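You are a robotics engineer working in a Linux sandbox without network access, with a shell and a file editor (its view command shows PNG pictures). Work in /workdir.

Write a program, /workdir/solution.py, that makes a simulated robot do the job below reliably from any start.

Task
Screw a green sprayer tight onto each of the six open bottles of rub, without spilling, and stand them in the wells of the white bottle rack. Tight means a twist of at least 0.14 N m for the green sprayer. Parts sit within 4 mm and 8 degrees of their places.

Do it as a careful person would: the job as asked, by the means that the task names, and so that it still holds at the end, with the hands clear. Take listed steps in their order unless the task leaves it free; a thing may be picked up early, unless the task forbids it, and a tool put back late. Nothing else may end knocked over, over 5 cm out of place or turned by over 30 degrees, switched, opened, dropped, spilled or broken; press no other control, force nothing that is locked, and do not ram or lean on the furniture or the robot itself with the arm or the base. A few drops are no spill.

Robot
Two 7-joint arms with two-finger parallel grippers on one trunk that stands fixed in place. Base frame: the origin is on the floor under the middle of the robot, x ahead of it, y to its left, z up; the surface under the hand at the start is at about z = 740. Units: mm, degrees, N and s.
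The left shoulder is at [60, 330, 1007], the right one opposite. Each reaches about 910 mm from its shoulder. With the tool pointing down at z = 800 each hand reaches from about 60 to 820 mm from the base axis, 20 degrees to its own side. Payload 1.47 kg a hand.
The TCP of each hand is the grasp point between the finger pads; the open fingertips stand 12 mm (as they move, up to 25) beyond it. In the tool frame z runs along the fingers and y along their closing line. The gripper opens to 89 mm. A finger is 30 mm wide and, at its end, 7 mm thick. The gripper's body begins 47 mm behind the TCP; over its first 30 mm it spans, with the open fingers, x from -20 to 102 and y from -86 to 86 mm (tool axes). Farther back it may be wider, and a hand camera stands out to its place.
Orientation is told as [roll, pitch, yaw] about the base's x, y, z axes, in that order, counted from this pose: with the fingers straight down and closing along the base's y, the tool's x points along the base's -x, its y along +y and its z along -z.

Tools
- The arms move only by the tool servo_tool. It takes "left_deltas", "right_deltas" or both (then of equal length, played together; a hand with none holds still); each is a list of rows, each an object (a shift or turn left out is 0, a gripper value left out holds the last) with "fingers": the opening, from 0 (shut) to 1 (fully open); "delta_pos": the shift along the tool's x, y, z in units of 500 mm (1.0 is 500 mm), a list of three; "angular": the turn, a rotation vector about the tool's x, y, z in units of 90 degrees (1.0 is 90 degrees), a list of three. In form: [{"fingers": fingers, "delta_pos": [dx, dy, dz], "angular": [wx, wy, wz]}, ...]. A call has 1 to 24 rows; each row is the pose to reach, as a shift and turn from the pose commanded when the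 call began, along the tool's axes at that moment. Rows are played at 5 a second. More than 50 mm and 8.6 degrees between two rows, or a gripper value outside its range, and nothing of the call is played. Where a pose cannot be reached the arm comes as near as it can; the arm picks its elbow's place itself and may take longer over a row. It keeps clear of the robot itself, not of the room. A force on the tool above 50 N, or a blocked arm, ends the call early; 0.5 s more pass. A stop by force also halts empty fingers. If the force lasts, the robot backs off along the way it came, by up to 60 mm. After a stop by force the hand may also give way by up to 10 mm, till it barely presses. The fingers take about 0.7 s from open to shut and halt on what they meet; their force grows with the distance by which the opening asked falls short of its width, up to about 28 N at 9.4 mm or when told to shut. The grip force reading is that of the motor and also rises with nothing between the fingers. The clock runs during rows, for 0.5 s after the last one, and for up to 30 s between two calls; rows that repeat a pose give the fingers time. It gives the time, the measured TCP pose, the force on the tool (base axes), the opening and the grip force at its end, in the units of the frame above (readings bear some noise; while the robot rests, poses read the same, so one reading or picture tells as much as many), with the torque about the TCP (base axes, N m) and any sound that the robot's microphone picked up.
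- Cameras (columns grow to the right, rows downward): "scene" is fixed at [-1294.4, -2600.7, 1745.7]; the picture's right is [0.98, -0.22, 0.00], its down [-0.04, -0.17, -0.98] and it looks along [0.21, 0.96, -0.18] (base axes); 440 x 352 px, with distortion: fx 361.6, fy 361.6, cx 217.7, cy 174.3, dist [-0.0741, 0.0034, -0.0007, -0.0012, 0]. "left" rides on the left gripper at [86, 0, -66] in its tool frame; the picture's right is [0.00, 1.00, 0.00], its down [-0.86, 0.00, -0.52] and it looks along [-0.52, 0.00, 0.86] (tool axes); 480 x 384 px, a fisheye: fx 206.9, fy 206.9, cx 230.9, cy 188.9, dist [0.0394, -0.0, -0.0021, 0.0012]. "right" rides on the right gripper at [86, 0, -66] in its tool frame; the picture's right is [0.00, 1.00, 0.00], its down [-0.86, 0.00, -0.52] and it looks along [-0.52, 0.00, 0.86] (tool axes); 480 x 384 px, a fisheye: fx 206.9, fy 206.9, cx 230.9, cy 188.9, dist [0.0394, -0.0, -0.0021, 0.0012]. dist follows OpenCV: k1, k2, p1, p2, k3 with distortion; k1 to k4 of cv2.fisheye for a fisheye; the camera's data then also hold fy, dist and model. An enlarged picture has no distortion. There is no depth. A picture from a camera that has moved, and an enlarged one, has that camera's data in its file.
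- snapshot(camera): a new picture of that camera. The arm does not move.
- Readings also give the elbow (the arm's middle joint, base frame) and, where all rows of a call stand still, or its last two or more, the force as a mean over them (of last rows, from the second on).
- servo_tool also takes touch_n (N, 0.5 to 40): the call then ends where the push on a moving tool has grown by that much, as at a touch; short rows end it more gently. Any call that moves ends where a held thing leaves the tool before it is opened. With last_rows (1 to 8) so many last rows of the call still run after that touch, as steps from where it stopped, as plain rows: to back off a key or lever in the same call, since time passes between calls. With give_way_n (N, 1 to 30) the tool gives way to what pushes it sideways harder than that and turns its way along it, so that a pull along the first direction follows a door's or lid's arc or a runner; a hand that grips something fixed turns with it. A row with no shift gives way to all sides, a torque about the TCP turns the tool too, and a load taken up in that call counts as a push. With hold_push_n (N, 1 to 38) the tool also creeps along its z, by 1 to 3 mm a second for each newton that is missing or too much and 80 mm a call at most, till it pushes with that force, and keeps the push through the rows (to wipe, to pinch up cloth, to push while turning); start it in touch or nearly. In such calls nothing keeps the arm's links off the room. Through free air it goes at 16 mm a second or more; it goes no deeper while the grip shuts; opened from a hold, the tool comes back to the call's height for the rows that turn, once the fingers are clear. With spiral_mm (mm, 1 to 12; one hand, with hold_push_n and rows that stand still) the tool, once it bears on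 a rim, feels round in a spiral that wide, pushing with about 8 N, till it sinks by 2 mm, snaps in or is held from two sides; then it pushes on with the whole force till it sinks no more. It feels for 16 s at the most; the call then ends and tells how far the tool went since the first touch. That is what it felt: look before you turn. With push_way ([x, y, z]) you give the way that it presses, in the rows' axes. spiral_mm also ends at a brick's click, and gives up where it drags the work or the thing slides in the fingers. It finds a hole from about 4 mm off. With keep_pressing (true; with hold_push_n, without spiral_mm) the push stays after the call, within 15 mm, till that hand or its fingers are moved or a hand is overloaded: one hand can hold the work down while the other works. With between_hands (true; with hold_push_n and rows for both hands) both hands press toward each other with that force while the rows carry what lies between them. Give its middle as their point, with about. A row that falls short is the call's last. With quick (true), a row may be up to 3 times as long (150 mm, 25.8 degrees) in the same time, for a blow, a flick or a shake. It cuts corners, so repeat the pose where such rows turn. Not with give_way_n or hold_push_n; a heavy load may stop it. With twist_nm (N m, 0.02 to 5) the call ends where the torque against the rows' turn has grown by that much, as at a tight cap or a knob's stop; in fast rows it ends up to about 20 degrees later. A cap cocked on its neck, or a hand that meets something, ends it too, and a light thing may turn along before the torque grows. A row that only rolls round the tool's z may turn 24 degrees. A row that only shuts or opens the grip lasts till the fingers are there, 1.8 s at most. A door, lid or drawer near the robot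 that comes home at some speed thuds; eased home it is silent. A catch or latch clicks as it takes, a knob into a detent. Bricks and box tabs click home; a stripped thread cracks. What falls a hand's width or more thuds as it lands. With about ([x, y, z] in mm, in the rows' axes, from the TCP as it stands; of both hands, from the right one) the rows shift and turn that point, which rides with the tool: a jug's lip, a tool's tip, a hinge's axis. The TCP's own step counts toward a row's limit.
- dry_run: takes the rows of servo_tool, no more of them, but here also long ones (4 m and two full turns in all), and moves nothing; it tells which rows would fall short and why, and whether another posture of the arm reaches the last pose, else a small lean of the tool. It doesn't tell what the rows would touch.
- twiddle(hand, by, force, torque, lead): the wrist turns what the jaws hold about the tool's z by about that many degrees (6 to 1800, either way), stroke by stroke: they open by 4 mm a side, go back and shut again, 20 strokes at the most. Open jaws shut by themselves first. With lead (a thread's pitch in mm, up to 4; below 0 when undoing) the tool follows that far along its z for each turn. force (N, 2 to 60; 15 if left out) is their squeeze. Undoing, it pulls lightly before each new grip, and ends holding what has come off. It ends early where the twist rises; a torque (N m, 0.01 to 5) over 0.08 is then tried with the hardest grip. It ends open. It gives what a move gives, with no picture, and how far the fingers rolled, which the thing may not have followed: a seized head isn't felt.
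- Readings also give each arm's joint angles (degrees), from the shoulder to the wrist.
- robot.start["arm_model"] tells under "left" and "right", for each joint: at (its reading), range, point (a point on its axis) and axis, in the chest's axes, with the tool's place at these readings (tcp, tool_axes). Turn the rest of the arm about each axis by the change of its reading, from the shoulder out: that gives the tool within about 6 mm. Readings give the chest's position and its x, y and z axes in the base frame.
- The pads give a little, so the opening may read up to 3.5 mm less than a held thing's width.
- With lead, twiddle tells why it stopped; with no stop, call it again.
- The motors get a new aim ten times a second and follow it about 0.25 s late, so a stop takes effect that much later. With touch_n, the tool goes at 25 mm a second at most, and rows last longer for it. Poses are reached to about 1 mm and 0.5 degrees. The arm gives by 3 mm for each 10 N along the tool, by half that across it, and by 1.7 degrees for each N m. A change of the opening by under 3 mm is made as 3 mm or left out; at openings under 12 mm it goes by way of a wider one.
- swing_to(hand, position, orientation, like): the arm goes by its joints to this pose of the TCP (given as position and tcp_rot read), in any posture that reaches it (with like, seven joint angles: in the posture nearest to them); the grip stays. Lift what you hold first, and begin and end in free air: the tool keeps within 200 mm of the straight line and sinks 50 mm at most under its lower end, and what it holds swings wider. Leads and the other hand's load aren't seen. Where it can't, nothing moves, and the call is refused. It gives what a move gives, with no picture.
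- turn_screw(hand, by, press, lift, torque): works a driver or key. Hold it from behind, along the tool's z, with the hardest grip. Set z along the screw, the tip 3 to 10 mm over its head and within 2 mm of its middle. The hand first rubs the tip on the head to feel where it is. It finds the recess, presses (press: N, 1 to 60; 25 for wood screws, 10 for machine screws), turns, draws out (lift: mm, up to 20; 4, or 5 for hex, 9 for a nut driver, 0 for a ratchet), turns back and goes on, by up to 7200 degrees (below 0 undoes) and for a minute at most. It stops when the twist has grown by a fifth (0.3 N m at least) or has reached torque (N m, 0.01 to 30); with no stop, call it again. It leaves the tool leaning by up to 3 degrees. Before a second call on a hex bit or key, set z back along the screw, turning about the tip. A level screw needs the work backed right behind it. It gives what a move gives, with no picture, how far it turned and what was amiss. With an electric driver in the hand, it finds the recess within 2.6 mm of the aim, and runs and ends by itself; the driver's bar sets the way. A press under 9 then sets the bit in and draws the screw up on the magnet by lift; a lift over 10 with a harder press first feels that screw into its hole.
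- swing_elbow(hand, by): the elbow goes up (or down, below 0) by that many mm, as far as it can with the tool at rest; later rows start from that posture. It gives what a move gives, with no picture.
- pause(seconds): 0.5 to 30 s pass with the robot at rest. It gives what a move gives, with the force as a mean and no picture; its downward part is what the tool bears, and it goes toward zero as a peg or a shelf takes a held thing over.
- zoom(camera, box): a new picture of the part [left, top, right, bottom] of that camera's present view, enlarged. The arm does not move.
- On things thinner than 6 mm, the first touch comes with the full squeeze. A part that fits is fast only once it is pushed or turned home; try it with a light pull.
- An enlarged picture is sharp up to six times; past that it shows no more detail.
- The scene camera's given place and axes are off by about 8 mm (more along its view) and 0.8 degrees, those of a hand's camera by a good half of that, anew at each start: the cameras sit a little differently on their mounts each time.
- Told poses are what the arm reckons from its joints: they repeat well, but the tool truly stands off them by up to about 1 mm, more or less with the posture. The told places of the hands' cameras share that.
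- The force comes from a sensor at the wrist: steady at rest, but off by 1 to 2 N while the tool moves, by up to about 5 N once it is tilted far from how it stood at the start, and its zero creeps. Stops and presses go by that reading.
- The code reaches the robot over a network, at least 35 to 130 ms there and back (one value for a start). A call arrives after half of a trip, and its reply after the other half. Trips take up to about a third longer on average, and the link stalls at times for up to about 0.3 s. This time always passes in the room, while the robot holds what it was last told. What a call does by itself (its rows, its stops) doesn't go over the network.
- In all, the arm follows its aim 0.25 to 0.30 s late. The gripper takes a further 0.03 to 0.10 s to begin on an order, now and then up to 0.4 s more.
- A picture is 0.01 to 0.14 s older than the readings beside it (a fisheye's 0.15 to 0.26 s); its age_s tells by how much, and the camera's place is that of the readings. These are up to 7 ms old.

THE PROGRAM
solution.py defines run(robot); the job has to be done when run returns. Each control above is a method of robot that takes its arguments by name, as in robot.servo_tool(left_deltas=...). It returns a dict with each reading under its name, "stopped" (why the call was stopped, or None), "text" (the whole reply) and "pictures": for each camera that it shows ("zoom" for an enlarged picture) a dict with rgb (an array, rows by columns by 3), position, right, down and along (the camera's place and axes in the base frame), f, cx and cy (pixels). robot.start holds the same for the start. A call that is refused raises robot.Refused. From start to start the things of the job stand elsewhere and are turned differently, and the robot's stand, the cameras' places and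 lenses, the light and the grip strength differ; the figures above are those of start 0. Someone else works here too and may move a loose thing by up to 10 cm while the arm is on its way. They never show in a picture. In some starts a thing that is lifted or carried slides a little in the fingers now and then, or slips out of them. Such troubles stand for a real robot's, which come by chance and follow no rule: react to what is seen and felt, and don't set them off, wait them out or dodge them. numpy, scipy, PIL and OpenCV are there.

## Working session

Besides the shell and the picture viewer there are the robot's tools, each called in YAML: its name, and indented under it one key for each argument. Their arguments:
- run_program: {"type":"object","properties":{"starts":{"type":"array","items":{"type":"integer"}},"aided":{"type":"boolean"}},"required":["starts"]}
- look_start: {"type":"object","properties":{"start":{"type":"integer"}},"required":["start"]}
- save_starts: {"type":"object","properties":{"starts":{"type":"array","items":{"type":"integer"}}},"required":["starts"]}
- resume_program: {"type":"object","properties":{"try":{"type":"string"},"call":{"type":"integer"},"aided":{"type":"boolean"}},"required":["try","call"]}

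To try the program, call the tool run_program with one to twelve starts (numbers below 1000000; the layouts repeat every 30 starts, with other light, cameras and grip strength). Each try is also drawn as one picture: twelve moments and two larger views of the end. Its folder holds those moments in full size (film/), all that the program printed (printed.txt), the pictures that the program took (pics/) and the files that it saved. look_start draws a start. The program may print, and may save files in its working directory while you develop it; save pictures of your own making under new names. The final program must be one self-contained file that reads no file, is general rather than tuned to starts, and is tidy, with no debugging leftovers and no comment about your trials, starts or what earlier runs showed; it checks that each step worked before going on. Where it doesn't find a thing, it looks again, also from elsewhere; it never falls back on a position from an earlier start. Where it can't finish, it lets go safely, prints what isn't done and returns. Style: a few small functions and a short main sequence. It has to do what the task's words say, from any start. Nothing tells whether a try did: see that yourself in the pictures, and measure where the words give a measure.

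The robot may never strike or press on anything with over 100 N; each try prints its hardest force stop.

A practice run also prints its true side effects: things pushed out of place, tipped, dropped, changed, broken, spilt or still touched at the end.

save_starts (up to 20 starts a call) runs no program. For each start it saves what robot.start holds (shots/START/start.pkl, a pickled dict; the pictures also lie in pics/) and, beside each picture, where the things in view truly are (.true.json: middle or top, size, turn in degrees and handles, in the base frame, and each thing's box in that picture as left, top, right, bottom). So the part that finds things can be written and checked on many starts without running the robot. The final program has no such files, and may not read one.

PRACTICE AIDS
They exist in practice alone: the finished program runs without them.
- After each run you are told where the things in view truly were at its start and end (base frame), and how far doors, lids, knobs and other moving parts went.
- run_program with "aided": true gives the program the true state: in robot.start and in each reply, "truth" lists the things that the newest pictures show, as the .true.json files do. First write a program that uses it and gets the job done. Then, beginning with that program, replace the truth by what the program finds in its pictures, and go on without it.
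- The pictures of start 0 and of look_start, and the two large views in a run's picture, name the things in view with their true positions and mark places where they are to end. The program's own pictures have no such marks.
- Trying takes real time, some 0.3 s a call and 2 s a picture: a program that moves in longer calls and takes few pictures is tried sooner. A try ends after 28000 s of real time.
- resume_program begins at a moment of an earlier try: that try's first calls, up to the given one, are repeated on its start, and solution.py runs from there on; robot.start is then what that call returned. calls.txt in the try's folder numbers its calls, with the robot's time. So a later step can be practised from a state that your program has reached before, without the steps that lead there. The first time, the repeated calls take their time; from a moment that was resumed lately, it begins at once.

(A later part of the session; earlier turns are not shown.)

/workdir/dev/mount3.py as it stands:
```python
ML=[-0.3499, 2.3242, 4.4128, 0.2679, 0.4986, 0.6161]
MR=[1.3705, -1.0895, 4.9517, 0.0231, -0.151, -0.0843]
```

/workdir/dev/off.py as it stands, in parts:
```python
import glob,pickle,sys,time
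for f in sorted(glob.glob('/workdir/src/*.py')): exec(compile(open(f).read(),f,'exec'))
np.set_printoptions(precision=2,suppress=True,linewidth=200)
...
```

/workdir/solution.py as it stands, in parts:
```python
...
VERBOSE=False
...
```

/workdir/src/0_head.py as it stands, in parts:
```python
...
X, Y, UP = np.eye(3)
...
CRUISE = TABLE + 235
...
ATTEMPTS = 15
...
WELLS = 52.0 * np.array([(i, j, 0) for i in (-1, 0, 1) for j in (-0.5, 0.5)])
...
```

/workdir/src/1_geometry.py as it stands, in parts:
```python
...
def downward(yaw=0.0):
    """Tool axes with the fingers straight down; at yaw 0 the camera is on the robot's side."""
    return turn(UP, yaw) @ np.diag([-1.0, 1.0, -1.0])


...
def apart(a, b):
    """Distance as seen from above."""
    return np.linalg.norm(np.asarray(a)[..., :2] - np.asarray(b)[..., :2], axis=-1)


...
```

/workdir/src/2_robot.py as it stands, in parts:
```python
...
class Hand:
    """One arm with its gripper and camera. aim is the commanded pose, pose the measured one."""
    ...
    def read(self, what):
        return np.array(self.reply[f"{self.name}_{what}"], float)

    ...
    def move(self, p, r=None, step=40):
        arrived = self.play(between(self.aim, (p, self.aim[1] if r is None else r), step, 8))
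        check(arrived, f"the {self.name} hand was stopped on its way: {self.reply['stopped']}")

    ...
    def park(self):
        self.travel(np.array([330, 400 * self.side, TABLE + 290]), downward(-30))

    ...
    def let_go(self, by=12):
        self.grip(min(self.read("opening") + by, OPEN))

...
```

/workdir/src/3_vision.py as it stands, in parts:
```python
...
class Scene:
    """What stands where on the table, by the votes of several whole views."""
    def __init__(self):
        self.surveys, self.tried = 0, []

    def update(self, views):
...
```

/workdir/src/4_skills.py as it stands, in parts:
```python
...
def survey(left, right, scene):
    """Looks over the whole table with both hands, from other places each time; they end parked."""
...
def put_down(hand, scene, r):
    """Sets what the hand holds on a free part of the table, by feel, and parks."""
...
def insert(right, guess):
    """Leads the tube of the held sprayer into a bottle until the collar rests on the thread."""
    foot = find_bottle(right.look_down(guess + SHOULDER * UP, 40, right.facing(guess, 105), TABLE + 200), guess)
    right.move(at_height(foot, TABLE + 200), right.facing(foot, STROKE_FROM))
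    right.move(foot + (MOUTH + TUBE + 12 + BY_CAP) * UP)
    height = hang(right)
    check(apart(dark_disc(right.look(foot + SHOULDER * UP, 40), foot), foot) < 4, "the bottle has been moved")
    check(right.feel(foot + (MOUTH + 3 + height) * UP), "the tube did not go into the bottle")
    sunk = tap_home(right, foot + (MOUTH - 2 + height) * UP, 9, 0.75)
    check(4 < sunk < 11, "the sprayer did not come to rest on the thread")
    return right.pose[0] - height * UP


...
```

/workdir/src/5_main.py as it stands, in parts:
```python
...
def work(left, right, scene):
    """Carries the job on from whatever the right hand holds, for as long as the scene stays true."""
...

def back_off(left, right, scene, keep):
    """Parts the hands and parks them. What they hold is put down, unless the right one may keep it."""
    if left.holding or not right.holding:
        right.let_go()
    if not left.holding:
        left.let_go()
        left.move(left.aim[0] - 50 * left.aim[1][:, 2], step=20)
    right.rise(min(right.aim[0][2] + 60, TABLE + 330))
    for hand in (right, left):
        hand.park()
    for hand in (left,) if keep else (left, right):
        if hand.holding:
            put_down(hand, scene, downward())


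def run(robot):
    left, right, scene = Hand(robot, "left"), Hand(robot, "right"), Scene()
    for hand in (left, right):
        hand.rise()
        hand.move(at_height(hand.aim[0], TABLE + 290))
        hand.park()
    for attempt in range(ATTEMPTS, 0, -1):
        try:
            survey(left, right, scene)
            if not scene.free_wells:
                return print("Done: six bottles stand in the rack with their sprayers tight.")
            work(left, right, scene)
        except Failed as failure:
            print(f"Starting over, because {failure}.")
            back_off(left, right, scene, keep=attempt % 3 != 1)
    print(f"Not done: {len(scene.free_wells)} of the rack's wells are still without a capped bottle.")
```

```bash
cd /workdir; cat > dev/ed.py <<'EOF'
def sub(path, old, new):
    s=open(path).read(); assert s.count(old)==1,(path,old,s.count(old)); open(path,'w').write(s.replace(old,new))
def cut(path, a, b, new):
    s=open(path).read(); i=s.index(a); j=s.index(b,i) if b else len(s); open(path,'w').write(s[:i]+new+s[j:])
H,G,R,V,S,M=['/workdir/src/'+n for n in ('0_head.py','1_geometry.py','2_robot.py','3_vision.py','4_skills.py','5_main.py')]
EOF
python3 - <<'EOF'
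exec(open('dev/ed.py').read())
cut(M,"def back_off(",None,'''def back_off(left, right, scene, keep):
    """Parts the hands and parks them. What they hold is put down, unless the right one may keep it."""
    if left.holding or not right.holding:
        right.let_go()
    if not left.holding and left.aim[0][2] < CRUISE:
        left.let_go()
        left.move(left.aim[0] - 50 * left.aim[1][:, 2], step=20)
    if right.aim[0][2] < CRUISE + 50:
        right.move(right.aim[0] + 50 * UP, step=20)
    for hand in (right, left):
        hand.park()
    for hand in (left,) if keep else (left, right):
        if hand.holding:
            put_down(hand, scene, downward())


def run(robot):
    left, right, scene = Hand(robot, "left"), Hand(robot, "right"), Scene()
    kept = 0
    for attempts_left in reversed(range(ATTEMPTS)):
        try:
            kept = kept + 1 if right.holding else 0
            back_off(left, right, scene, keep=attempts_left and kept < 3)
            survey(left, right, scene)
            if not (scene.free_wells and attempts_left):
                break
            work(left, right, scene)
        except Failed as failure:
            print(f"Looking again, because {failure}.")
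    if scene.free_wells:
        print(f"Not done: {len(scene.free_wells)} of the six bottles are not capped and in the rack.")
    else:
        print("Done: six bottles stand in the rack with their sprayers tight.")
''')
sub(V,"        self.surveys, self.tried = 0, []\n","        self.surveys, self.tried, self.wells, self.upright = 0, [], WELLS, []\n")
sub(S,'''foot), foot) < 4, "the bottle''','''foot), foot) < 5, "the bottle''')
EOF
cat > dev/debug.py <<'EOF'


# ---- development logging
import pickle, functools, traceback, time as _time
np.set_printoptions(precision=1,suppress=True,linewidth=200)
DBG=dict(truth=[],t=0,views=[],calls=0,t0=_time.time(),last={},log=open('log.txt','w'))
def _p(*a): print(*a,file=DBG['log'],flush=True)
def _f(x):
    if isinstance(x,np.ndarray): return (str(np.round(x,3).tolist()) if x.ndim==1 and abs(x).max()<=1.001 else str(x)) if x.ndim==1 else 'M'
    if isinstance(x,(tuple,list)): return '('+','.join(_f(k) for k in x[:8])+')'
    if isinstance(x,(float,np.floating)): return '%.2f'%x
    if isinstance(x,Hand): return x.name
    if isinstance(x,View): return 'v%d'%getattr(x,'n',-1)
    if isinstance(x,Scene): return 'Scene(rack %s b%s lying %s up %s)'%(x.rack[:2],[k[:2].astype(int).tolist() for k in x.bottles],[k.astype(int).tolist() for k in x.lying],[k[:2].astype(int).tolist() for k in x.upright])
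    return str(x)[:40]
def _near(p,name):
    c=[t for t in DBG['truth'] if name in t['name'] and 'holder' not in t['name']]
    if not c: return ''
    t=min(c,key=lambda t:apart(t['centre'],p)+.2*abs(t['centre'][2]-p[2])); return ' | true %s tilt %s'%(t['centre'],t.get('tilt'))
_call=Hand.call
def call(self,control,**a):
    o=_call(self,control,**a); DBG['calls']+=1; DBG['t']=o.get('time',DBG['t'])
    if isinstance(o.get('truth'),list) and o.get('pictures'): DBG['truth']=o['truth']
    snd=[l for l in o['text'].split('\n') if 'heard' in l.lower()]
    st=(o.get('stopped') or '')
    if st or snd or DBG.get('verbose') and control=='servo_tool':
        _p('      c%d'%DBG['calls'],self.name,control,'TOUCH' if 'as much as was asked' in st else 'TWIST' if 'torque grew' in st else 'STOP '+st[:200] if st else '',snd or '',o[self.name+'_position'],'F',o[self.name+'_ft_force'],'M',o[self.name+'_moment'],'op',o[self.name+'_opening'],'g',o[self.name+'_grip_force'],'rot',o[self.name+'_tcp_rot'])
    return o
Hand.call=call
_look=Hand.look
def look(self,*a):
    v=_look(self,*a); v.n=DBG['calls']
    d=dict(v.__dict__); d['rgb']=d['rgb'].astype(np.uint8); d['mount']=d['mount'].copy(); d['truth']=DBG['truth']; d['pose']=self.pose; d['hand']=self.name; DBG['views'].append(d); return v
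Hand.look=look
def _wrap(name,truth=None,args=False,verbose=False):
    f=globals()[name]
    @functools.wraps(f)
    def g(*a,**k):
        c0=DBG['calls']; old=DBG.get('verbose'); DBG['verbose']=verbose or old
        try: r=f(*a,**k)
        except Failed as e:
            _p('  !! c%d-%d t%d %s%s failed: %s'%(c0,DBG['calls'],DBG['t'],name,_f([x for x in a if not isinstance(x,Scene)]),e)); raise
        finally: DBG['verbose']=old
        p=r[0] if isinstance(r,tuple) else r
        _p('  c%d-%d t%d r%d %s%s -> %s%s'%(c0,DBG['calls'],DBG['t'],_time.time()-DBG['t0'],name,_f([x for x in a if not isinstance(x,Scene)]) if args else '',_f(a[2] if name=='survey' else r),_near(p,truth) if truth and p is not None else '')); return r
    globals()[name]=g
for _n in ('survey','calibrate','best_grasp','put_down','hang','in_hand','insert','clamp','take_upright','tap_home','present','back_off','dark_disc','on_a_bottle'):
    if _n in globals(): _wrap(_n)
_wrap('pick_up',args=True); _wrap('stand_in_well',args=True); _wrap('fit_sprayer','green'); _wrap('find_bottle','bottle of'); _wrap('tighten'); _wrap('run_down',verbose=VERBOSE)
_run=run
def run(robot):
    try: _run(robot)
    except Exception: traceback.print_exc(limit=-3,file=__import__('sys').stdout)
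    finally: pickle.dump(DBG['views'],open('views.pkl','wb')); print('real %d s'%(_time.time()-DBG['t0']))
EOF
./build.sh debug
```

```text
1017 solution.py
```

run_program:
  starts: [31,32,34,37,39,47,48,53,55,56,58,40]
  aided: true

```text
start 31: the program ran to its end; ended at 1796 s after 1093 calls; force stops 0; side effects: none; picture: runs/025_start31/film.png
truly, at the start (base frame, mm): white bottle rack middle [474.0, 54.0, 750.0], turned 1.0 degrees; open bottle of rub middle [533.0, -238.0, 771.0], turned -44.0 degrees; open bottle of rub middle [593.0, -239.0, 771.0], turned 3.0 degrees; open bottle of rub middle [653.0, -240.0, 771.0], turned 50.0 degrees; open bottle of rub middle [535.0, -180.0, 771.0], turned 97.0 degrees; open bottle of rub middle [595.0, -181.0, 771.0], turned 144.0 degrees; open bottle of rub middle [655.0, -182.0, 771.0], turned -169.0 degrees; green sprayer middle [752.0, 61.0, 752.0], turned 96.0 degrees; green sprayer middle [625.0, 7.0, 752.0], turned -100.0 degrees; green sprayer middle [534.0, 291.0, 752.0], turned -11.0 degrees; green sprayer middle [698.0, 65.0, 752.0], turned -59.0 degrees; green sprayer middle [525.0, 212.0, 752.0], turned -140.0 degrees; green sprayer middle [573.0, -66.0, 752.0], turned -135.0 degrees; pink sprayer holder middle [655.0, 195.0, 764.0], turned -90.0 degrees; small blue tray middle [594.0, -210.0, 747.0], turned -91.0 degrees
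truly, at the end (base frame, mm): white bottle rack middle [474.0, 54.0, 750.0], turned 1.0 degrees; open bottle of rub middle [423.0, 27.0, 773.0], turned -162.0 degrees; open bottle of rub middle [527.0, 30.0, 773.0], turned -118.0 degrees; open bottle of rub middle [526.0, 82.0, 773.0], turned -73.0 degrees; open bottle of rub middle [474.0, 81.0, 773.0], turned -34.0 degrees; open bottle of rub middle [422.0, 80.0, 773.0], turned 18.0 degrees; open bottle of rub middle [475.0, 28.0, 773.0], turned 64.0 degrees; green sprayer middle [475.0, 28.0, 787.0], turned -155.0 degrees; green sprayer middle [527.0, 30.0, 787.0], turned -115.0 degrees; green sprayer middle [526.0, 82.0, 787.0], turned -119.0 degrees; green sprayer middle [423.0, 27.0, 787.0], turned -110.0 degrees; green sprayer middle [474.0, 81.0, 787.0], turned -109.0 degrees; green sprayer middle [422.0, 80.0, 787.0], turned -122.0 degrees; small blue tray middle [595.0, -209.0, 747.0], turned -91.0 degrees
Looking again, because a pose is out of the left arm's reach.
Looking again, because the rack is not in view.
Looking again, because the rack is not in view.
Looking again, because the rack is not in view.
Looking again, because the rack is not in view.
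Looking again, because the rack is not in view.
Looking again, because the rack is not in view.
Looking again, because the rack is not in view.
Looking again, because the rack is not in view.
Looking again, because the rack is not in view.
Looking again, because the rack is not in view.
Looking again, because the rack is not in view.
Looking again, because the rack is not in view.
Looking again, because the rack is not in view.
Done: six bottles stand in the rack with their sprayers tight.
real 3811 s

start 32: the program ran to its end; ended at 114 s after 65 calls; force stops 0; side effects: none; picture: runs/025_start32/film.png
truly, at the start (base frame, mm): white bottle rack middle [515.0, -28.0, 750.0], turned 17.0 degrees; open bottle of rub middle [466.0, -296.0, 771.0], turned -38.0 degrees; open bottle of rub middle [526.0, -291.0, 771.0], turned 9.0 degrees; open bottle of rub middle [585.0, -286.0, 771.0], turned 56.0 degrees; open bottle of rub middle [461.0, -238.0, 771.0], turned 103.0 degrees; open bottle of rub middle [521.0, -233.0, 771.0], turned 150.0 degrees; open bottle of rub middle [581.0, -228.0, 771.0], turned -163.0 degrees; green sprayer middle [563.0, 161.0, 752.0], turned -91.0 degrees; green sprayer middle [671.0, 272.0, 752.0], turned 130.0 degrees; green sprayer middle [532.0, 250.0, 752.0], turned -126.0 degrees; green sprayer middle [688.0, 25.0, 752.0], turned -65.0 degrees; green sprayer middle [493.0, 105.0, 752.0], turned -152.0 degrees; green sprayer middle [595.0, -176.0, 752.0], turned 86.0 degrees; small blue tray middle [523.0, -262.0, 747.0], turned -85.0 degrees; pink sprayer holder middle [651.0, 151.0, 764.0], turned -94.0 degrees
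truly, at the end (base frame, mm): white bottle rack middle [515.0, -28.0, 750.0], turned 17.0 degrees; open bottle of rub middle [466.0, -296.0, 771.0], turned -38.0 degrees; open bottle of rub middle [526.0, -291.0, 771.0], turned 9.0 degrees; open bottle of rub middle [585.0, -286.0, 771.0], turned 56.0 degrees; open bottle of rub middle [461.0, -238.0, 771.0], turned 103.0 degrees; open bottle of rub middle [521.0, -233.0, 771.0], turned 150.0 degrees; open bottle of rub middle [581.0, -228.0, 771.0], turned -163.0 degrees; green sprayer middle [563.0, 161.0, 752.0], turned -91.0 degrees; green sprayer middle [671.0, 272.0, 752.0], turned 130.0 degrees; green sprayer middle [532.0, 250.0, 752.0], turned -126.0 degrees; green sprayer middle [688.0, 25.0, 752.0], turned -65.0 degrees; green sprayer middle [493.0, 105.0, 752.0], turned -152.0 degrees; green sprayer middle [595.0, -176.0, 752.0], turned 86.0 degrees; small blue tray middle [523.0, -262.0, 747.0], turned -85.0 degrees; pink sprayer holder middle [651.0, 151.0, 764.0], turned -94.0 degrees; capping leaflet middle [862.0, -10.0, 873.0], turned -99.0 degrees
Traceback (most recent call last):
  File "solution.py", line 877, in fetch
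    end, axis, handy = pick_up(hand, scene, guess)
                       ~~~~~~~^^^^^^^^^^^^^^^^^^^^
  File "solution.py", line 1003, in g
    try: r=f(*a,**k)
           ~^^^^^^^^
  File "solution.py", line 695, in pick_up
    grasp, room = best_grasp(hand, near, heights, end, axis, BOTTLE_GRASPS * bottled + ANY_GRASPS)
                                                             ~~~~~~~~~~~~~~^~~~~~~~~
TypeError: can't multiply sequence by non-int of type 'numpy.bool'
real 128 s

start 34: the program ran to its end; ended at 489 s after 292 calls; force stops 0; side effects: none; picture: runs/025_start34/film.png
truly, at the start (base frame, mm): white bottle rack middle [517.0, 54.0, 750.0], turned -93.0 degrees; open bottle of rub middle [453.0, -173.0, 771.0], turned -42.0 degrees; open bottle of rub middle [513.0, -172.0, 771.0], turned 5.0 degrees; open bottle of rub middle [573.0, -171.0, 771.0], turned 52.0 degrees; open bottle of rub middle [452.0, -115.0, 771.0], turned 99.0 degrees; open bottle of rub middle [512.0, -114.0, 771.0], turned 146.0 degrees; open bottle of rub middle [572.0, -113.0, 771.0], turned -167.0 degrees; green sprayer middle [413.0, 230.0, 752.0], turned -23.0 degrees; green sprayer middle [384.0, 102.0, 752.0], turned 71.0 degrees; green sprayer middle [587.0, 63.0, 758.0], turned 6.0 degrees; green sprayer middle [457.0, 268.0, 752.0], turned 90.0 degrees; green sprayer middle [418.0, 267.0, 752.0], turned 145.0 degrees; green sprayer middle [377.0, 25.0, 752.0], turned 167.0 degrees; small blue tray middle [512.0, -143.0, 747.0], turned -89.0 degrees; pink sprayer holder middle [555.0, 245.0, 764.0], turned -90.0 degrees
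truly, at the end (base frame, mm): white bottle rack middle [517.0, 54.0, 750.0], turned -93.0 degrees; open bottle of rub middle [453.0, -173.0, 771.0], turned -42.0 degrees; open bottle of rub middle [545.0, 106.0, 773.0], turned -118.0 degrees; open bottle of rub middle [573.0, -171.0, 771.0], turned 52.0 degrees; open bottle of rub middle [452.0, -115.0, 771.0], turned 99.0 degrees; open bottle of rub middle [512.0, -114.0, 771.0], turned 146.0 degrees; open bottle of rub middle [542.0, 54.0, 773.0], turned 65.0 degrees; green sprayer middle [413.0, 230.0, 752.0], turned -23.0 degrees; green sprayer middle [542.0, 54.0, 787.0], turned -146.0 degrees; green sprayer middle [587.0, 63.0, 758.0], turned 7.0 degrees; green sprayer middle [545.0, 106.0, 787.0], turned -142.0 degrees; green sprayer middle [418.0, 267.0, 752.0], turned 145.0 degrees; green sprayer middle [377.0, 25.0, 752.0], turned 167.0 degrees; pink sprayer holder middle [555.0, 245.0, 764.0], turned -90.0 degrees; capping leaflet middle [786.0, 31.0, 873.0], turned -87.0 degrees; small blue tray middle [513.0, -143.0, 747.0], turned -89.0 degrees
Traceback (most recent call last):
  File "solution.py", line 877, in fetch
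    end, axis, handy = pick_up(hand, scene, guess)
                       ~~~~~~~^^^^^^^^^^^^^^^^^^^^
  File "solution.py", line 1003, in g
    try: r=f(*a,**k)
           ~^^^^^^^^
  File "solution.py", line 695, in pick_up
    grasp, room = best_grasp(hand, near, heights, end, axis, BOTTLE_GRASPS * bottled + ANY_GRASPS)
                                                             ~~~~~~~~~~~~~~^~~~~~~~~
TypeError: can't multiply sequence by non-int of type 'numpy.bool'
real 552 s

start 37: the program ran to its end; ended at 1739 s after 1099 calls; force stops 0; side effects: none; picture: runs/025_start37/film.png
truly, at the start (base frame, mm): white bottle rack middle [486.0, 11.0, 750.0], turned -86.0 degrees; open bottle of rub middle [397.0, -213.0, 771.0], turned -35.0 degrees; open bottle of rub middle [456.0, -205.0, 771.0], turned 12.0 degrees; open bottle of rub middle [515.0, -196.0, 771.0], turned 59.0 degrees; open bottle of rub middle [388.0, -156.0, 771.0], turned 106.0 degrees; open bottle of rub middle [447.0, -147.0, 771.0], turned 153.0 degrees; open bottle of rub middle [507.0, -139.0, 771.0], turned -160.0 degrees; green sprayer middle [387.0, 54.0, 752.0], turned 17.0 degrees; green sprayer middle [354.0, -33.0, 752.0], turned 146.0 degrees; green sprayer middle [608.0, 307.0, 752.0], turned -153.0 degrees; green sprayer middle [320.0, 62.0, 752.0], turned 169.0 degrees; green sprayer middle [375.0, 177.0, 752.0], turned -59.0 degrees; green sprayer middle [293.0, -78.0, 752.0], turned -147.0 degrees; small blue tray middle [452.0, -176.0, 747.0], turned -82.0 degrees; pink sprayer holder middle [505.0, 195.0, 764.0], turned -90.0 degrees; capping leaflet middle [681.0, -15.0, 873.0], turned -91.0 degrees
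truly, at the end (base frame, mm): white bottle rack middle [488.0, 12.0, 750.0], turned -86.0 degrees; open bottle of rub middle [466.0, -43.0, 773.0], turned -145.0 degrees; open bottle of rub middle [459.0, 62.0, 773.0], turned -97.0 degrees; open bottle of rub middle [511.0, 66.0, 773.0], turned -54.0 degrees; open bottle of rub middle [518.0, -38.0, 773.0], turned -18.0 degrees; open bottle of rub middle [463.0, 9.0, 773.0], turned 34.0 degrees; open bottle of rub middle [514.0, 14.0, 773.0], turned 80.0 degrees; green sprayer middle [518.0, -38.0, 787.0], turned -2.0 degrees; green sprayer middle [463.0, 9.0, 787.0], turned -121.0 degrees; green sprayer middle [514.0, 14.0, 787.0], turned -104.0 degrees; green sprayer middle [459.0, 62.0, 787.0], turned -96.0 degrees; green sprayer middle [511.0, 66.0, 787.0], turned -98.0 degrees; green sprayer middle [466.0, -43.0, 787.0], turned -96.0 degrees; drip pan middle [539.0, 485.0, 750.0], turned -90.0 degrees; pink sprayer holder middle [505.0, 195.0, 764.0], turned -90.0 degrees; small blue tray middle [453.0, -175.0, 747.0], turned -82.0 degrees
Looking again, because the right camera's views of the rack don't agree.
Looking again, because the rack is not in view.
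Looking again, because the rack is not in view.
Looking again, because the rack is not in view.
Looking again, because the rack is not in view.
Looking again, because the rack is not in view.
Looking again, because the rack is not in view.
Looking again, because the rack is not in view.
Looking again, because the rack is not in view.
Looking again, because the rack is not in view.
Looking again, because the rack is not in view.
Looking again, because the rack is not in view.
Looking again, because the rack is not in view.
Looking again, because the rack is not in view.
Done: six bottles stand in the rack with their sprayers tight.
real 4093 s

start 39: the program ran to its end; ended at 188 s after 105 calls; force stops 0; side effects: none; picture: runs/025_start39/film.png
truly, at the start (base frame, mm): white bottle rack middle [585.0, 94.0, 750.0], turned -79.0 degrees; open bottle of rub middle [500.0, -137.0, 771.0], turned -35.0 degrees; open bottle of rub middle [560.0, -128.0, 771.0], turned 12.0 degrees; open bottle of rub middle [619.0, -120.0, 771.0], turned 59.0 degrees; open bottle of rub middle [492.0, -80.0, 771.0], turned 106.0 degrees; open bottle of rub middle [551.0, -71.0, 771.0], turned 153.0 degrees; open bottle of rub middle [611.0, -62.0, 771.0], turned -160.0 degrees; green sprayer middle [704.0, 409.0, 752.0], turned -165.0 degrees; green sprayer middle [459.0, 195.0, 752.0], turned 168.0 degrees; green sprayer middle [523.0, 418.0, 752.0], turned 137.0 degrees; green sprayer middle [558.0, 249.0, 752.0], turned -133.0 degrees; green sprayer middle [679.0, 130.0, 752.0], turned -153.0 degrees; green sprayer middle [405.0, 78.0, 752.0], turned 105.0 degrees; pink sprayer holder middle [618.0, 281.0, 764.0], turned -82.0 degrees; small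 blue tray middle [555.0, -100.0, 747.0], turned -82.0 degrees
truly, at the end (base frame, mm): white bottle rack middle [585.0, 94.0, 750.0], turned -79.0 degrees; open bottle of rub middle [500.0, -137.0, 771.0], turned -35.0 degrees; open bottle of rub middle [560.0, -128.0, 771.0], turned 12.0 degrees; open bottle of rub middle [619.0, -120.0, 771.0], turned 59.0 degrees; open bottle of rub middle [492.0, -80.0, 771.0], turned 106.0 degrees; open bottle of rub middle [551.0, -71.0, 771.0], turned 153.0 degrees; open bottle of rub middle [611.0, -62.0, 771.0], turned -160.0 degrees; green sprayer middle [704.0, 409.0, 752.0], turned -165.0 degrees; green sprayer middle [459.0, 195.0, 752.0], turned 168.0 degrees; green sprayer middle [523.0, 418.0, 752.0], turned 137.0 degrees; green sprayer middle [558.0, 249.0, 752.0], turned -133.0 degrees; green sprayer middle [679.0, 130.0, 752.0], turned -153.0 degrees; green sprayer middle [405.0, 78.0, 752.0], turned 105.0 degrees; pink sprayer holder middle [618.0, 281.0, 764.0], turned -82.0 degrees; capping leaflet middle [840.0, 124.0, 873.0], turned -96.0 degrees; drip pan middle [639.0, 585.0, 750.0], turned -90.0 degrees
Looking again, because the left camera's views of the rack don't agree.
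Traceback (most recent call last):
  File "solution.py", line 877, in fetch
    end, axis, handy = pick_up(hand, scene, guess)
                       ~~~~~~~^^^^^^^^^^^^^^^^^^^^
  File "solution.py", line 1003, in g
    try: r=f(*a,**k)
           ~^^^^^^^^
  File "solution.py", line 695, in pick_up
    grasp, room = best_grasp(hand, near, heights, end, axis, BOTTLE_GRASPS * bottled + ANY_GRASPS)
                                                             ~~~~~~~~~~~~~~^~~~~~~~~
TypeError: can't multiply sequence by non-int of type 'numpy.bool'
real 186 s

start 47: the program ran to its end; ended at 944 s after 533 calls; force stops 0; side effects: none; picture: runs/025_start47/film.png
truly, at the start (base frame, mm): white bottle rack middle [554.0, 132.0, 750.0], turned -14.0 degrees; open bottle of rub middle [451.0, -79.0, 771.0], turned -38.0 degrees; open bottle of rub middle [511.0, -74.0, 771.0], turned 9.0 degrees; open bottle of rub middle [570.0, -69.0, 771.0], turned 56.0 degrees; open bottle of rub middle [446.0, -22.0, 771.0], turned 103.0 degrees; open bottle of rub middle [506.0, -17.0, 771.0], turned 150.0 degrees; open bottle of rub middle [566.0, -12.0, 771.0], turned -163.0 degrees; green sprayer middle [479.0, 321.0, 752.0], turned -15.0 degrees; green sprayer middle [562.0, 419.0, 752.0], turned -161.0 degrees; green sprayer middle [471.0, 228.0, 752.0], turned -125.0 degrees; green sprayer middle [421.0, 196.0, 752.0], turned -142.0 degrees; green sprayer middle [522.0, 380.0, 752.0], turned -62.0 degrees; small blue tray middle [508.0, -45.0, 747.0], turned -85.0 degrees; pink sprayer holder middle [639.0, 324.0, 764.0], turned -91.0 degrees
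truly, at the end (base frame, mm): white bottle rack middle [554.0, 132.0, 750.0], turned -14.0 degrees; open bottle of rub middle [451.0, -79.0, 771.0], turned -38.0 degrees; open bottle of rub middle [511.0, -74.0, 771.0], turned 9.0 degrees; open bottle of rub middle [570.0, -69.0, 771.0], turned 56.0 degrees; open bottle of rub middle [446.0, -22.0, 771.0], turned 103.0 degrees; open bottle of rub middle [506.0, -17.0, 771.0], turned 150.0 degrees; open bottle of rub middle [566.0, -12.0, 771.0], turned -163.0 degrees; green sprayer middle [479.0, 321.0, 752.0], turned -15.0 degrees; green sprayer middle [717.0, 323.0, 752.0], turned 172.0 degrees; green sprayer middle [562.0, 419.0, 752.0], turned -161.0 degrees; green sprayer middle [471.0, 228.0, 752.0], turned -125.0 degrees; green sprayer middle [421.0, 196.0, 752.0], turned -142.0 degrees; green sprayer middle [522.0, 380.0, 752.0], turned -62.0 degrees; pink sprayer holder middle [639.0, 324.0, 764.0], turned -91.0 degrees
Looking again, because a pose is out of the right arm's reach.
Looking again, because a pose is out of the right arm's reach.
Looking again, because a pose is out of the right arm's reach.
Looking again, because a pose is out of the right arm's reach.
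Looking again, because a pose is out of the right arm's reach.
Looking again, because a pose is out of the right arm's reach.
Looking again, because a pose is out of the right arm's reach.
Looking again, because a pose is out of the right arm's reach.
Looking again, because a pose is out of the right arm's reach.
Looking again, because a pose is out of the right arm's reach.
Looking again, because a pose is out of the right arm's reach.
Looking again, because a pose is out of the right arm's reach.
Looking again, because a pose is out of the right arm's reach.
Looking again, because a pose is out of the right arm's reach.
Not done: 6 of the six bottles are not capped and in the rack.
real 798 s

start 48: the program ran to its end; ended at 990 s after 613 calls; force stops 0; side effects: none; picture: runs/025_start48/film.png
truly, at the start (base frame, mm): white bottle rack middle [437.0, -60.0, 750.0], turned -96.0 degrees; open bottle of rub middle [399.0, -266.0, 771.0], turned -52.0 degrees; open bottle of rub middle [458.0, -275.0, 771.0], turned -5.0 degrees; open bottle of rub middle [517.0, -284.0, 771.0], turned 42.0 degrees; open bottle of rub middle [407.0, -209.0, 771.0], turned 89.0 degrees; open bottle of rub middle [467.0, -218.0, 771.0], turned 136.0 degrees; open bottle of rub middle [526.0, -227.0, 771.0], turned -177.0 degrees; green sprayer middle [647.0, -95.0, 752.0], turned -142.0 degrees; green sprayer middle [438.0, 86.0, 752.0], turned 137.0 degrees; green sprayer middle [597.0, -241.0, 752.0], turned -72.0 degrees; green sprayer middle [674.0, 212.0, 752.0], turned -36.0 degrees; green sprayer middle [438.0, 152.0, 752.0], turned 136.0 degrees; green sprayer middle [467.0, 262.0, 752.0], turned -94.0 degrees; pink sprayer holder middle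 [555.0, 145.0, 764.0], turned -90.0 degrees; small blue tray middle [462.0, -247.0, 747.0], turned -99.0 degrees; capping leaflet middle [781.0, -81.0, 873.0], turned -97.0 degrees
truly, at the end (base frame, mm): white bottle rack middle [437.0, -60.0, 750.0], turned -96.0 degrees; open bottle of rub middle [399.0, -266.0, 771.0], turned -52.0 degrees; open bottle of rub middle [458.0, -275.0, 771.0], turned -5.0 degrees; open bottle of rub middle [517.0, -284.0, 771.0], turned 42.0 degrees; open bottle of rub middle [407.0, -209.0, 771.0], turned 89.0 degrees; open bottle of rub middle [467.0, -218.0, 771.0], turned 136.0 degrees; open bottle of rub middle [526.0, -227.0, 771.0], turned -177.0 degrees; green sprayer middle [647.0, -95.0, 752.0], turned -142.0 degrees; green sprayer middle [438.0, 86.0, 752.0], turned 137.0 degrees; green sprayer middle [597.0, -241.0, 752.0], turned -72.0 degrees; green sprayer middle [674.0, 212.0, 752.0], turned -36.0 degrees; green sprayer middle [438.0, 152.0, 752.0], turned 136.0 degrees; green sprayer middle [467.0, 262.0, 752.0], turned -94.0 degrees; small blue tray middle [462.0, -247.0, 747.0], turned -99.0 degrees; drip pan middle [589.0, 435.0, 750.0], turned -90.0 degrees; pink sprayer holder middle [555.0, 145.0, 764.0], turned -90.0 degrees
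Looking again, because the left camera's views of the rack don't agree.
Looking again, because the left camera's views of the rack don't agree.
Looking again, because the left camera's views of the rack don't agree.
Looking again, because the left camera's views of the rack don't agree.
Looking again, because the left camera's views of the rack don't agree.
Looking again, because the left camera's views of the rack don't agree.
Looking again, because the left camera's views of the rack don't agree.
Looking again, because the left camera's views of the rack don't agree.
Looking again, because the left camera's views of the rack don't agree.
Looking again, because the left camera's views of the rack don't agree.
Looking again, because the left camera's views of the rack don't agree.
Looking again, because the left camera's views of the rack don't agree.
Looking again, because the left camera's views of the rack don't agree.
Looking again, because the left camera's views of the rack don't agree.
Not done: 6 of the six bottles are not capped and in the rack.
real 851 s

start 53: the program ran to its end; ended at 376 s after 222 calls; force stops 0; side effects: none; picture: runs/025_start53/film.png
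truly, at the start (base frame, mm): white bottle rack middle [634.0, 112.0, 750.0], turned -7.0 degrees; open bottle of rub middle [449.0, -108.0, 771.0], turned -54.0 degrees; open bottle of rub middle [508.0, -120.0, 771.0], turned -7.0 degrees; open bottle of rub middle [567.0, -131.0, 771.0], turned 40.0 degrees; open bottle of rub middle [460.0, -51.0, 771.0], turned 87.0 degrees; open bottle of rub middle [519.0, -63.0, 771.0], turned 134.0 degrees; open bottle of rub middle [578.0, -74.0, 771.0], turned -179.0 degrees; green sprayer middle [521.0, 298.0, 752.0], turned -4.0 degrees; green sprayer middle [732.0, -22.0, 752.0], turned -73.0 degrees; green sprayer middle [637.0, 18.0, 752.0], turned -12.0 degrees; green sprayer middle [552.0, 250.0, 752.0], turned 22.0 degrees; green sprayer middle [476.0, 53.0, 752.0], turned 6.0 degrees; green sprayer middle [576.0, 399.0, 752.0], turned -116.0 degrees; small blue tray middle [513.0, -91.0, 747.0], turned -101.0 degrees; pink sprayer holder middle [655.0, 295.0, 764.0], turned -90.0 degrees
truly, at the end (base frame, mm): white bottle rack middle [634.0, 112.0, 750.0], turned -7.0 degrees; open bottle of rub middle [449.0, -108.0, 771.0], turned -54.0 degrees; open bottle of rub middle [508.0, -120.0, 771.0], turned -7.0 degrees; open bottle of rub middle [567.0, -131.0, 771.0], turned 40.0 degrees; open bottle of rub middle [460.0, -51.0, 771.0], turned 87.0 degrees; open bottle of rub middle [688.0, 131.0, 773.0], turned 9.0 degrees; open bottle of rub middle [578.0, -74.0, 771.0], turned -179.0 degrees; green sprayer middle [521.0, 298.0, 752.0], turned -4.0 degrees; green sprayer middle [732.0, -22.0, 752.0], turned -73.0 degrees; green sprayer middle [637.0, 18.0, 752.0], turned -12.0 degrees; green sprayer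 middle [552.0, 250.0, 752.0], turned 22.0 degrees; green sprayer middle [476.0, 53.0, 752.0], turned 6.0 degrees; green sprayer middle [688.0, 131.0, 787.0], turned -123.0 degrees; pink sprayer holder middle [655.0, 295.0, 764.0], turned -90.0 degrees; small blue tray middle [513.0, -91.0, 747.0], turned -101.0 degrees
Looking again, because the right camera's views of the rack don't agree.
Traceback (most recent call last):
  File "solution.py", line 877, in fetch
    end, axis, handy = pick_up(hand, scene, guess)
                       ~~~~~~~^^^^^^^^^^^^^^^^^^^^
  File "solution.py", line 1003, in g
    try: r=f(*a,**k)
           ~^^^^^^^^
  File "solution.py", line 695, in pick_up
    grasp, room = best_grasp(hand, near, heights, end, axis, BOTTLE_GRASPS * bottled + ANY_GRASPS)
                                                             ~~~~~~~~~~~~~~^~~~~~~~~
TypeError: can't multiply sequence by non-int of type 'numpy.bool'
real 546 s

start 55: the program ran to its end; ended at 633 s after 387 calls; force stops 0; side effects: none; picture: runs/025_start55/film.png
truly, at the start (base frame, mm): white bottle rack middle [628.0, 39.0, 750.0], turned -92.0 degrees; open bottle of rub middle [486.0, -169.0, 771.0], turned -48.0 degrees; open bottle of rub middle [546.0, -174.0, 771.0], turned -1.0 degrees; open bottle of rub middle [606.0, -179.0, 771.0], turned 46.0 degrees; open bottle of rub middle [491.0, -111.0, 771.0], turned 93.0 degrees; open bottle of rub middle [551.0, -116.0, 771.0], turned 140.0 degrees; open bottle of rub middle [611.0, -121.0, 771.0], turned -173.0 degrees; green sprayer middle [520.0, 143.0, 752.0], turned -26.0 degrees; green sprayer middle [721.0, 52.0, 752.0], turned -180.0 degrees; green sprayer middle [521.0, 80.0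, 752.0], turned 149.0 degrees; green sprayer middle [462.0, -34.0, 752.0], turned 14.0 degrees; green sprayer middle [724.0, 323.0, 752.0], turned 165.0 degrees; small blue tray middle [548.0, -145.0, 747.0], turned -95.0 degrees; pink sprayer holder middle [650.0, 233.0, 764.0], turned -92.0 degrees
truly, at the end (base frame, mm): white bottle rack middle [628.0, 38.0, 750.0], turned -92.0 degrees; open bottle of rub middle [486.0, -169.0, 771.0], turned -48.0 degrees; open bottle of rub middle [546.0, -174.0, 771.0], turned -1.0 degrees; open bottle of rub middle [606.0, -179.0, 771.0], turned 46.0 degrees; open bottle of rub middle [491.0, -111.0, 771.0], turned 93.0 degrees; open bottle of rub middle [604.0, 90.0, 773.0], turned 43.0 degrees; open bottle of rub middle [656.0, 88.0, 773.0], turned 67.0 degrees; green sprayer middle [729.0, 219.0, 752.0], turned -139.0 degrees; green sprayer middle [520.0, 143.0, 752.0], turned -26.0 degrees; green sprayer middle [721.0, 52.0, 752.0], turned -180.0 degrees; green sprayer middle [604.0, 90.0, 787.0], turned -42.0 degrees; green sprayer middle [656.0, 88.0, 787.0], turned -106.0 degrees; green sprayer middle [724.0, 323.0, 752.0], turned 165.0 degrees; pink sprayer holder middle [650.0, 233.0, 764.0], turned -92.0 degrees; capping leaflet middle [846.0, 30.0, 873.0], turned -92.0 degrees; small blue tray middle [549.0, -145.0, 747.0], turned -95.0 degrees
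Looking again, because the right hand was stopped on its way: None.
Looking again, because the right hand was stopped on its way: None.
Looking again, because the right hand was stopped on its way: None.
Traceback (most recent call last):
  File "solution.py", line 877, in fetch
    end, axis, handy = pick_up(hand, scene, guess)
                       ~~~~~~~^^^^^^^^^^^^^^^^^^^^
  File "solution.py", line 1003, in g
    try: r=f(*a,**k)
           ~^^^^^^^^
  File "solution.py", line 695, in pick_up
    grasp, room = best_grasp(hand, near, heights, end, axis, BOTTLE_GRASPS * bottled + ANY_GRASPS)
                                                             ~~~~~~~~~~~~~~^~~~~~~~~
TypeError: can't multiply sequence by non-int of type 'numpy.bool'
real 1412 s

start 56: the program ran to its end; ended at 941 s after 539 calls; force stops 0; side effects: none; picture: runs/025_start56/film.png
truly, at the start (base frame, mm): white bottle rack middle [517.0, 144.0, 750.0], turned -92.0 degrees; open bottle of rub middle [407.0, -93.0, 771.0], turned -37.0 degrees; open bottle of rub middle [467.0, -86.0, 771.0], turned 10.0 degrees; open bottle of rub middle [527.0, -80.0, 771.0], turned 57.0 degrees; open bottle of rub middle [401.0, -35.0, 771.0], turned 104.0 degrees; open bottle of rub middle [461.0, -29.0, 771.0], turned 151.0 degrees; open bottle of rub middle [520.0, -22.0, 771.0], turned -162.0 degrees; green sprayer middle [582.0, 290.0, 752.0], turned -10.0 degrees; green sprayer middle [386.0, 110.0, 752.0], turned 64.0 degrees; green sprayer middle [577.0, 440.0, 752.0], turned 132.0 degrees; green sprayer middle [387.0, 362.0, 752.0], turned 165.0 degrees; green sprayer middle [394.0, 60.0, 752.0], turned 43.0 degrees; green sprayer middle [354.0, 165.0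, 752.0], turned -168.0 degrees; pink sprayer holder middle [505.0, 345.0, 764.0], turned -90.0 degrees; small blue tray middle [464.0, -57.0, 747.0], turned -84.0 degrees; drip pan middle [539.0, 635.0, 750.0], turned -90.0 degrees
truly, at the end (base frame, mm): white bottle rack middle [517.0, 144.0, 750.0], turned -92.0 degrees; open bottle of rub middle [407.0, -93.0, 771.0], turned -37.0 degrees; open bottle of rub middle [467.0, -86.0, 771.0], turned 10.0 degrees; open bottle of rub middle [527.0, -80.0, 771.0], turned 57.0 degrees; open bottle of rub middle [401.0, -35.0, 771.0], turned 104.0 degrees; open bottle of rub middle [461.0, -29.0, 771.0], turned 151.0 degrees; open bottle of rub middle [520.0, -22.0, 771.0], turned -162.0 degrees; green sprayer middle [582.0, 290.0, 752.0], turned -10.0 degrees; green sprayer middle [386.0, 110.0, 752.0], turned 64.0 degrees; green sprayer middle [577.0, 440.0, 752.0], turned 132.0 degrees; green sprayer middle [387.0, 362.0, 752.0], turned 165.0 degrees; green sprayer middle [394.0, 60.0, 752.0], turned 43.0 degrees; green sprayer middle [354.0, 165.0, 752.0], turned -168.0 degrees; pink sprayer holder middle [505.0, 345.0, 764.0], turned -90.0 degrees; teal face cloth middle [658.0, -325.0, 765.0], its own corners [[761.0, -308.0, 747.0], [669.0, -392.0, 743.0], [691.0, -403.0, 744.0], [703.0, -246.0, 747.0]], 23% lying open; drip pan middle [539.0, 635.0, 750.0], turned -90.0 degrees
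Looking again, because the left camera's views of the rack don't agree.
Looking again, because a pose is out of the right arm's reach.
Looking again, because a pose is out of the right arm's reach.
Looking again, because a pose is out of the right arm's reach.
Looking again, because a pose is out of the right arm's reach.
Looking again, because a pose is out of the right arm's reach.
Looking again, because a pose is out of the right arm's reach.
Looking again, because a pose is out of the right arm's reach.
Looking again, because a pose is out of the right arm's reach.
Looking again, because a pose is out of the right arm's reach.
Looking again, because a pose is out of the right arm's reach.
Looking again, because a pose is out of the right arm's reach.
Looking again, because a pose is out of the right arm's reach.
Looking again, because a pose is out of the right arm's reach.
Not done: 6 of the six bottles are not capped and in the rack.
real 793 s

start 58: the program ran to its end; ended at 943 s after 533 calls; force stops 0; side effects: none; picture: runs/025_start58/film.png
truly, at the start (base frame, mm): white bottle rack middle [439.0, 224.0, 750.0], turned -2.0 degrees; open bottle of rub middle [496.0, -120.0, 771.0], turned -52.0 degrees; open bottle of rub middle [555.0, -130.0, 771.0], turned -5.0 degrees; open bottle of rub middle [614.0, -140.0, 771.0], turned 42.0 degrees; open bottle of rub middle [505.0, -63.0, 771.0], turned 89.0 degrees; open bottle of rub middle [565.0, -73.0, 771.0], turned 136.0 degrees; open bottle of rub middle [624.0, -82.0, 771.0], turned -177.0 degrees; green sprayer middle [546.0, 55.0, 752.0], turned -90.0 degrees; green sprayer middle [692.0, 116.0, 752.0], turned 171.0 degrees; green sprayer middle [570.0, 448.0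, 752.0], turned 119.0 degrees; green sprayer middle [657.0, 114.0, 752.0], turned 162.0 degrees; green sprayer middle [719.0, 51.0, 752.0], turned 65.0 degrees; green sprayer middle [595.0, 189.0, 752.0], turned 103.0 degrees; small blue tray middle [560.0, -101.0, 747.0], turned -99.0 degrees; pink sprayer holder middle [605.0, 295.0, 764.0], turned -90.0 degrees
truly, at the end (base frame, mm): white bottle rack middle [439.0, 224.0, 750.0], turned -2.0 degrees; open bottle of rub middle [496.0, -120.0, 771.0], turned -52.0 degrees; open bottle of rub middle [555.0, -130.0, 771.0], turned -5.0 degrees; open bottle of rub middle [614.0, -140.0, 771.0], turned 42.0 degrees; open bottle of rub middle [505.0, -63.0, 771.0], turned 89.0 degrees; open bottle of rub middle [565.0, -73.0, 771.0], turned 136.0 degrees; open bottle of rub middle [624.0, -82.0, 771.0], turned -177.0 degrees; green sprayer middle [546.0, 55.0, 752.0], turned -90.0 degrees; green sprayer middle [692.0, 116.0, 752.0], turned 171.0 degrees; green sprayer middle [570.0, 448.0, 752.0], turned 119.0 degrees; green sprayer middle [657.0, 114.0, 752.0], turned 162.0 degrees; green sprayer middle [719.0, 51.0, 752.0], turned 65.0 degrees; green sprayer middle [595.0, 189.0, 752.0], turned 103.0 degrees; pink sprayer holder middle [605.0, 295.0, 764.0], turned -90.0 degrees
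solution.py:134: RuntimeWarning: divide by zero encountered in scalar divide
  joints = np.clip(joints + step * min(1, 25 / abs(step).max()), low, high)
Looking again, because a pose is out of the right arm's reach.
Looking again, because a pose is out of the right arm's reach.
Looking again, because a pose is out of the right arm's reach.
Looking again, because a pose is out of the right arm's reach.
Looking again, because a pose is out of the right arm's reach.
Looking again, because a pose is out of the right arm's reach.
Looking again, because a pose is out of the right arm's reach.
Looking again, because a pose is out of the right arm's reach.
Looking again, because a pose is out of the right arm's reach.
Looking again, because a pose is out of the right arm's reach.
Looking again, because a pose is out of the right arm's reach.
Looking again, because a pose is out of the right arm's reach.
Looking again, because a pose is out of the right arm's reach.
Looking again, because a pose is out of the right arm's reach.
Not done: 6 of the six bottles are not capped and in the rack.
real 794 s

start 40: the program ran to its end; ended at 1434 s after 912 calls; force stops 0; side effects: none; picture: runs/025_start40/film.png
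truly, at the start (base frame, mm): white bottle rack middle [421.0, 142.0, 750.0], turned -21.0 degrees; open bottle of rub middle [401.0, -55.0, 771.0], turned -52.0 degrees; open bottle of rub middle [461.0, -64.0, 771.0], turned -5.0 degrees; open bottle of rub middle [520.0, -73.0, 771.0], turned 42.0 degrees; open bottle of rub middle [410.0, 3.0, 771.0], turned 89.0 degrees; open bottle of rub middle [470.0, -7.0, 771.0], turned 136.0 degrees; open bottle of rub middle [529.0, -16.0, 771.0], turned -177.0 degrees; green sprayer middle [456.0, 304.0, 752.0], turned 79.0 degrees; green sprayer middle [637.0, 126.0, 752.0], turned 1.0 degrees; green sprayer middle [574.0, 139.0, 752.0], turned 84.0 degrees; green sprayer middle [708.0, 472.0, 752.0], turned -63.0 degrees; green sprayer middle [538.0, 91.0, 752.0], turned 102.0 degrees; green sprayer middle [585.0, 480.0, 752.0], turned -131.0 degrees; small blue tray middle [465.0, -35.0, 747.0], turned -99.0 degrees; pink sprayer holder middle [605.0, 345.0, 764.0], turned -90.0 degrees
truly, at the end (base frame, mm): white bottle rack middle [422.0, 143.0, 750.0], turned -21.0 degrees; open bottle of rub middle [363.0, 138.0, 773.0], turned 164.0 degrees; open bottle of rub middle [383.0, 187.0, 773.0], turned -146.0 degrees; open bottle of rub middle [481.0, 149.0, 773.0], turned -98.0 degrees; open bottle of rub middle [462.0, 101.0, 773.0], turned -62.0 degrees; open bottle of rub middle [412.0, 119.0, 773.0], turned -13.0 degrees; open bottle of rub middle [431.0, 169.0, 773.0], turned 44.0 degrees; green sprayer middle [481.0, 149.0, 787.0], turned -128.0 degrees; green sprayer middle [412.0, 119.0, 787.0], turned -109.0 degrees; green sprayer middle [462.0, 101.0, 787.0], turned -126.0 degrees; green sprayer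 middle [363.0, 138.0, 787.0], turned -141.0 degrees; green sprayer middle [383.0, 187.0, 787.0], turned -141.0 degrees; green sprayer middle [431.0, 169.0, 787.0], turned -152.0 degrees; pink sprayer holder middle [605.0, 345.0, 764.0], turned -90.0 degrees
Looking again, because the left camera's views of the rack don't agree.
Looking again, because the left camera's views of the rack don't agree.
Looking again, because the sprayer's outline doesn't fit.
Done: six bottles stand in the rack with their sprayers tight.
real 3174 s
```

```bash
cd /workdir
for r in runs/025*; do echo $r $(stat -c %y $r/printed.txt | cut -c12-19) $(tail -1 $r/printed.txt); done; grep -v "^      c" runs/025_start31/log.txt | awk '{print $2,$3,$4}' | sed 's/(.*//' | awk '{t=substr($1,2);r=substr($2,2); if($1!~/^t/)next; T[$3]+=t-pt; Rr[$3]+=r-pr; N[$3]++; pt=t;pr=r} END{for(k in T) print k,N[k],T[k],Rr[k]}'; grep "survey" runs/025_start31/log.txt | cut -c1-40 | head -8
```

```text
runs/025_start31 01:12:41 real 3811 s
runs/025_start32 00:11:41 real 128 s
runs/025_start34 00:18:40 real 552 s
runs/025_start37 01:17:43 real 4093 s
runs/025_start39 00:12:17 real 186 s
runs/025_start40 01:02:06 real 3174 s
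runs/025_start47 00:22:15 real 798 s
runs/025_start48 00:23:43 real 851 s
runs/025_start53 00:18:16 real 546 s
runs/025_start55 00:32:27 real 1412 s
runs/025_start56 00:22:10 real 793 s
runs/025_start58 00:22:11 real 794 s
insert 6 0 0
find_bottle 6 0 0
calibrate 2 65 68
back_off 15 481 823
fit_sprayer 50 621 1567
survey 2 69 99
tighten 6 60 201
run_down 6 0 0
tap_home 12 75 197
present 6 50 69
take_upright 24 156 376
pick_up 7 51 66
best_grasp 7 0 0
put_down 1 33 53
stand_in_well 6 15 25
hang 18 0 0
on_a_bottle 7 0 0
dark_disc 12 44 73
clamp 6 42 139
  c5-25 t42 r55 survey -> Scene(rack [47
  c428-448 t745 r1356 survey -> Scene(ra
  !! c797-817 t1332 survey(left,right) f
  !! c820-840 t1371 survey(left,right) f
  !! c843-863 t1409 survey(left,right) f
  !! c866-886 t1450 survey(left,right) f
  !! c889-909 t1488 survey(left,right) f
  !! c912-932 t1527 survey(left,right) f
```

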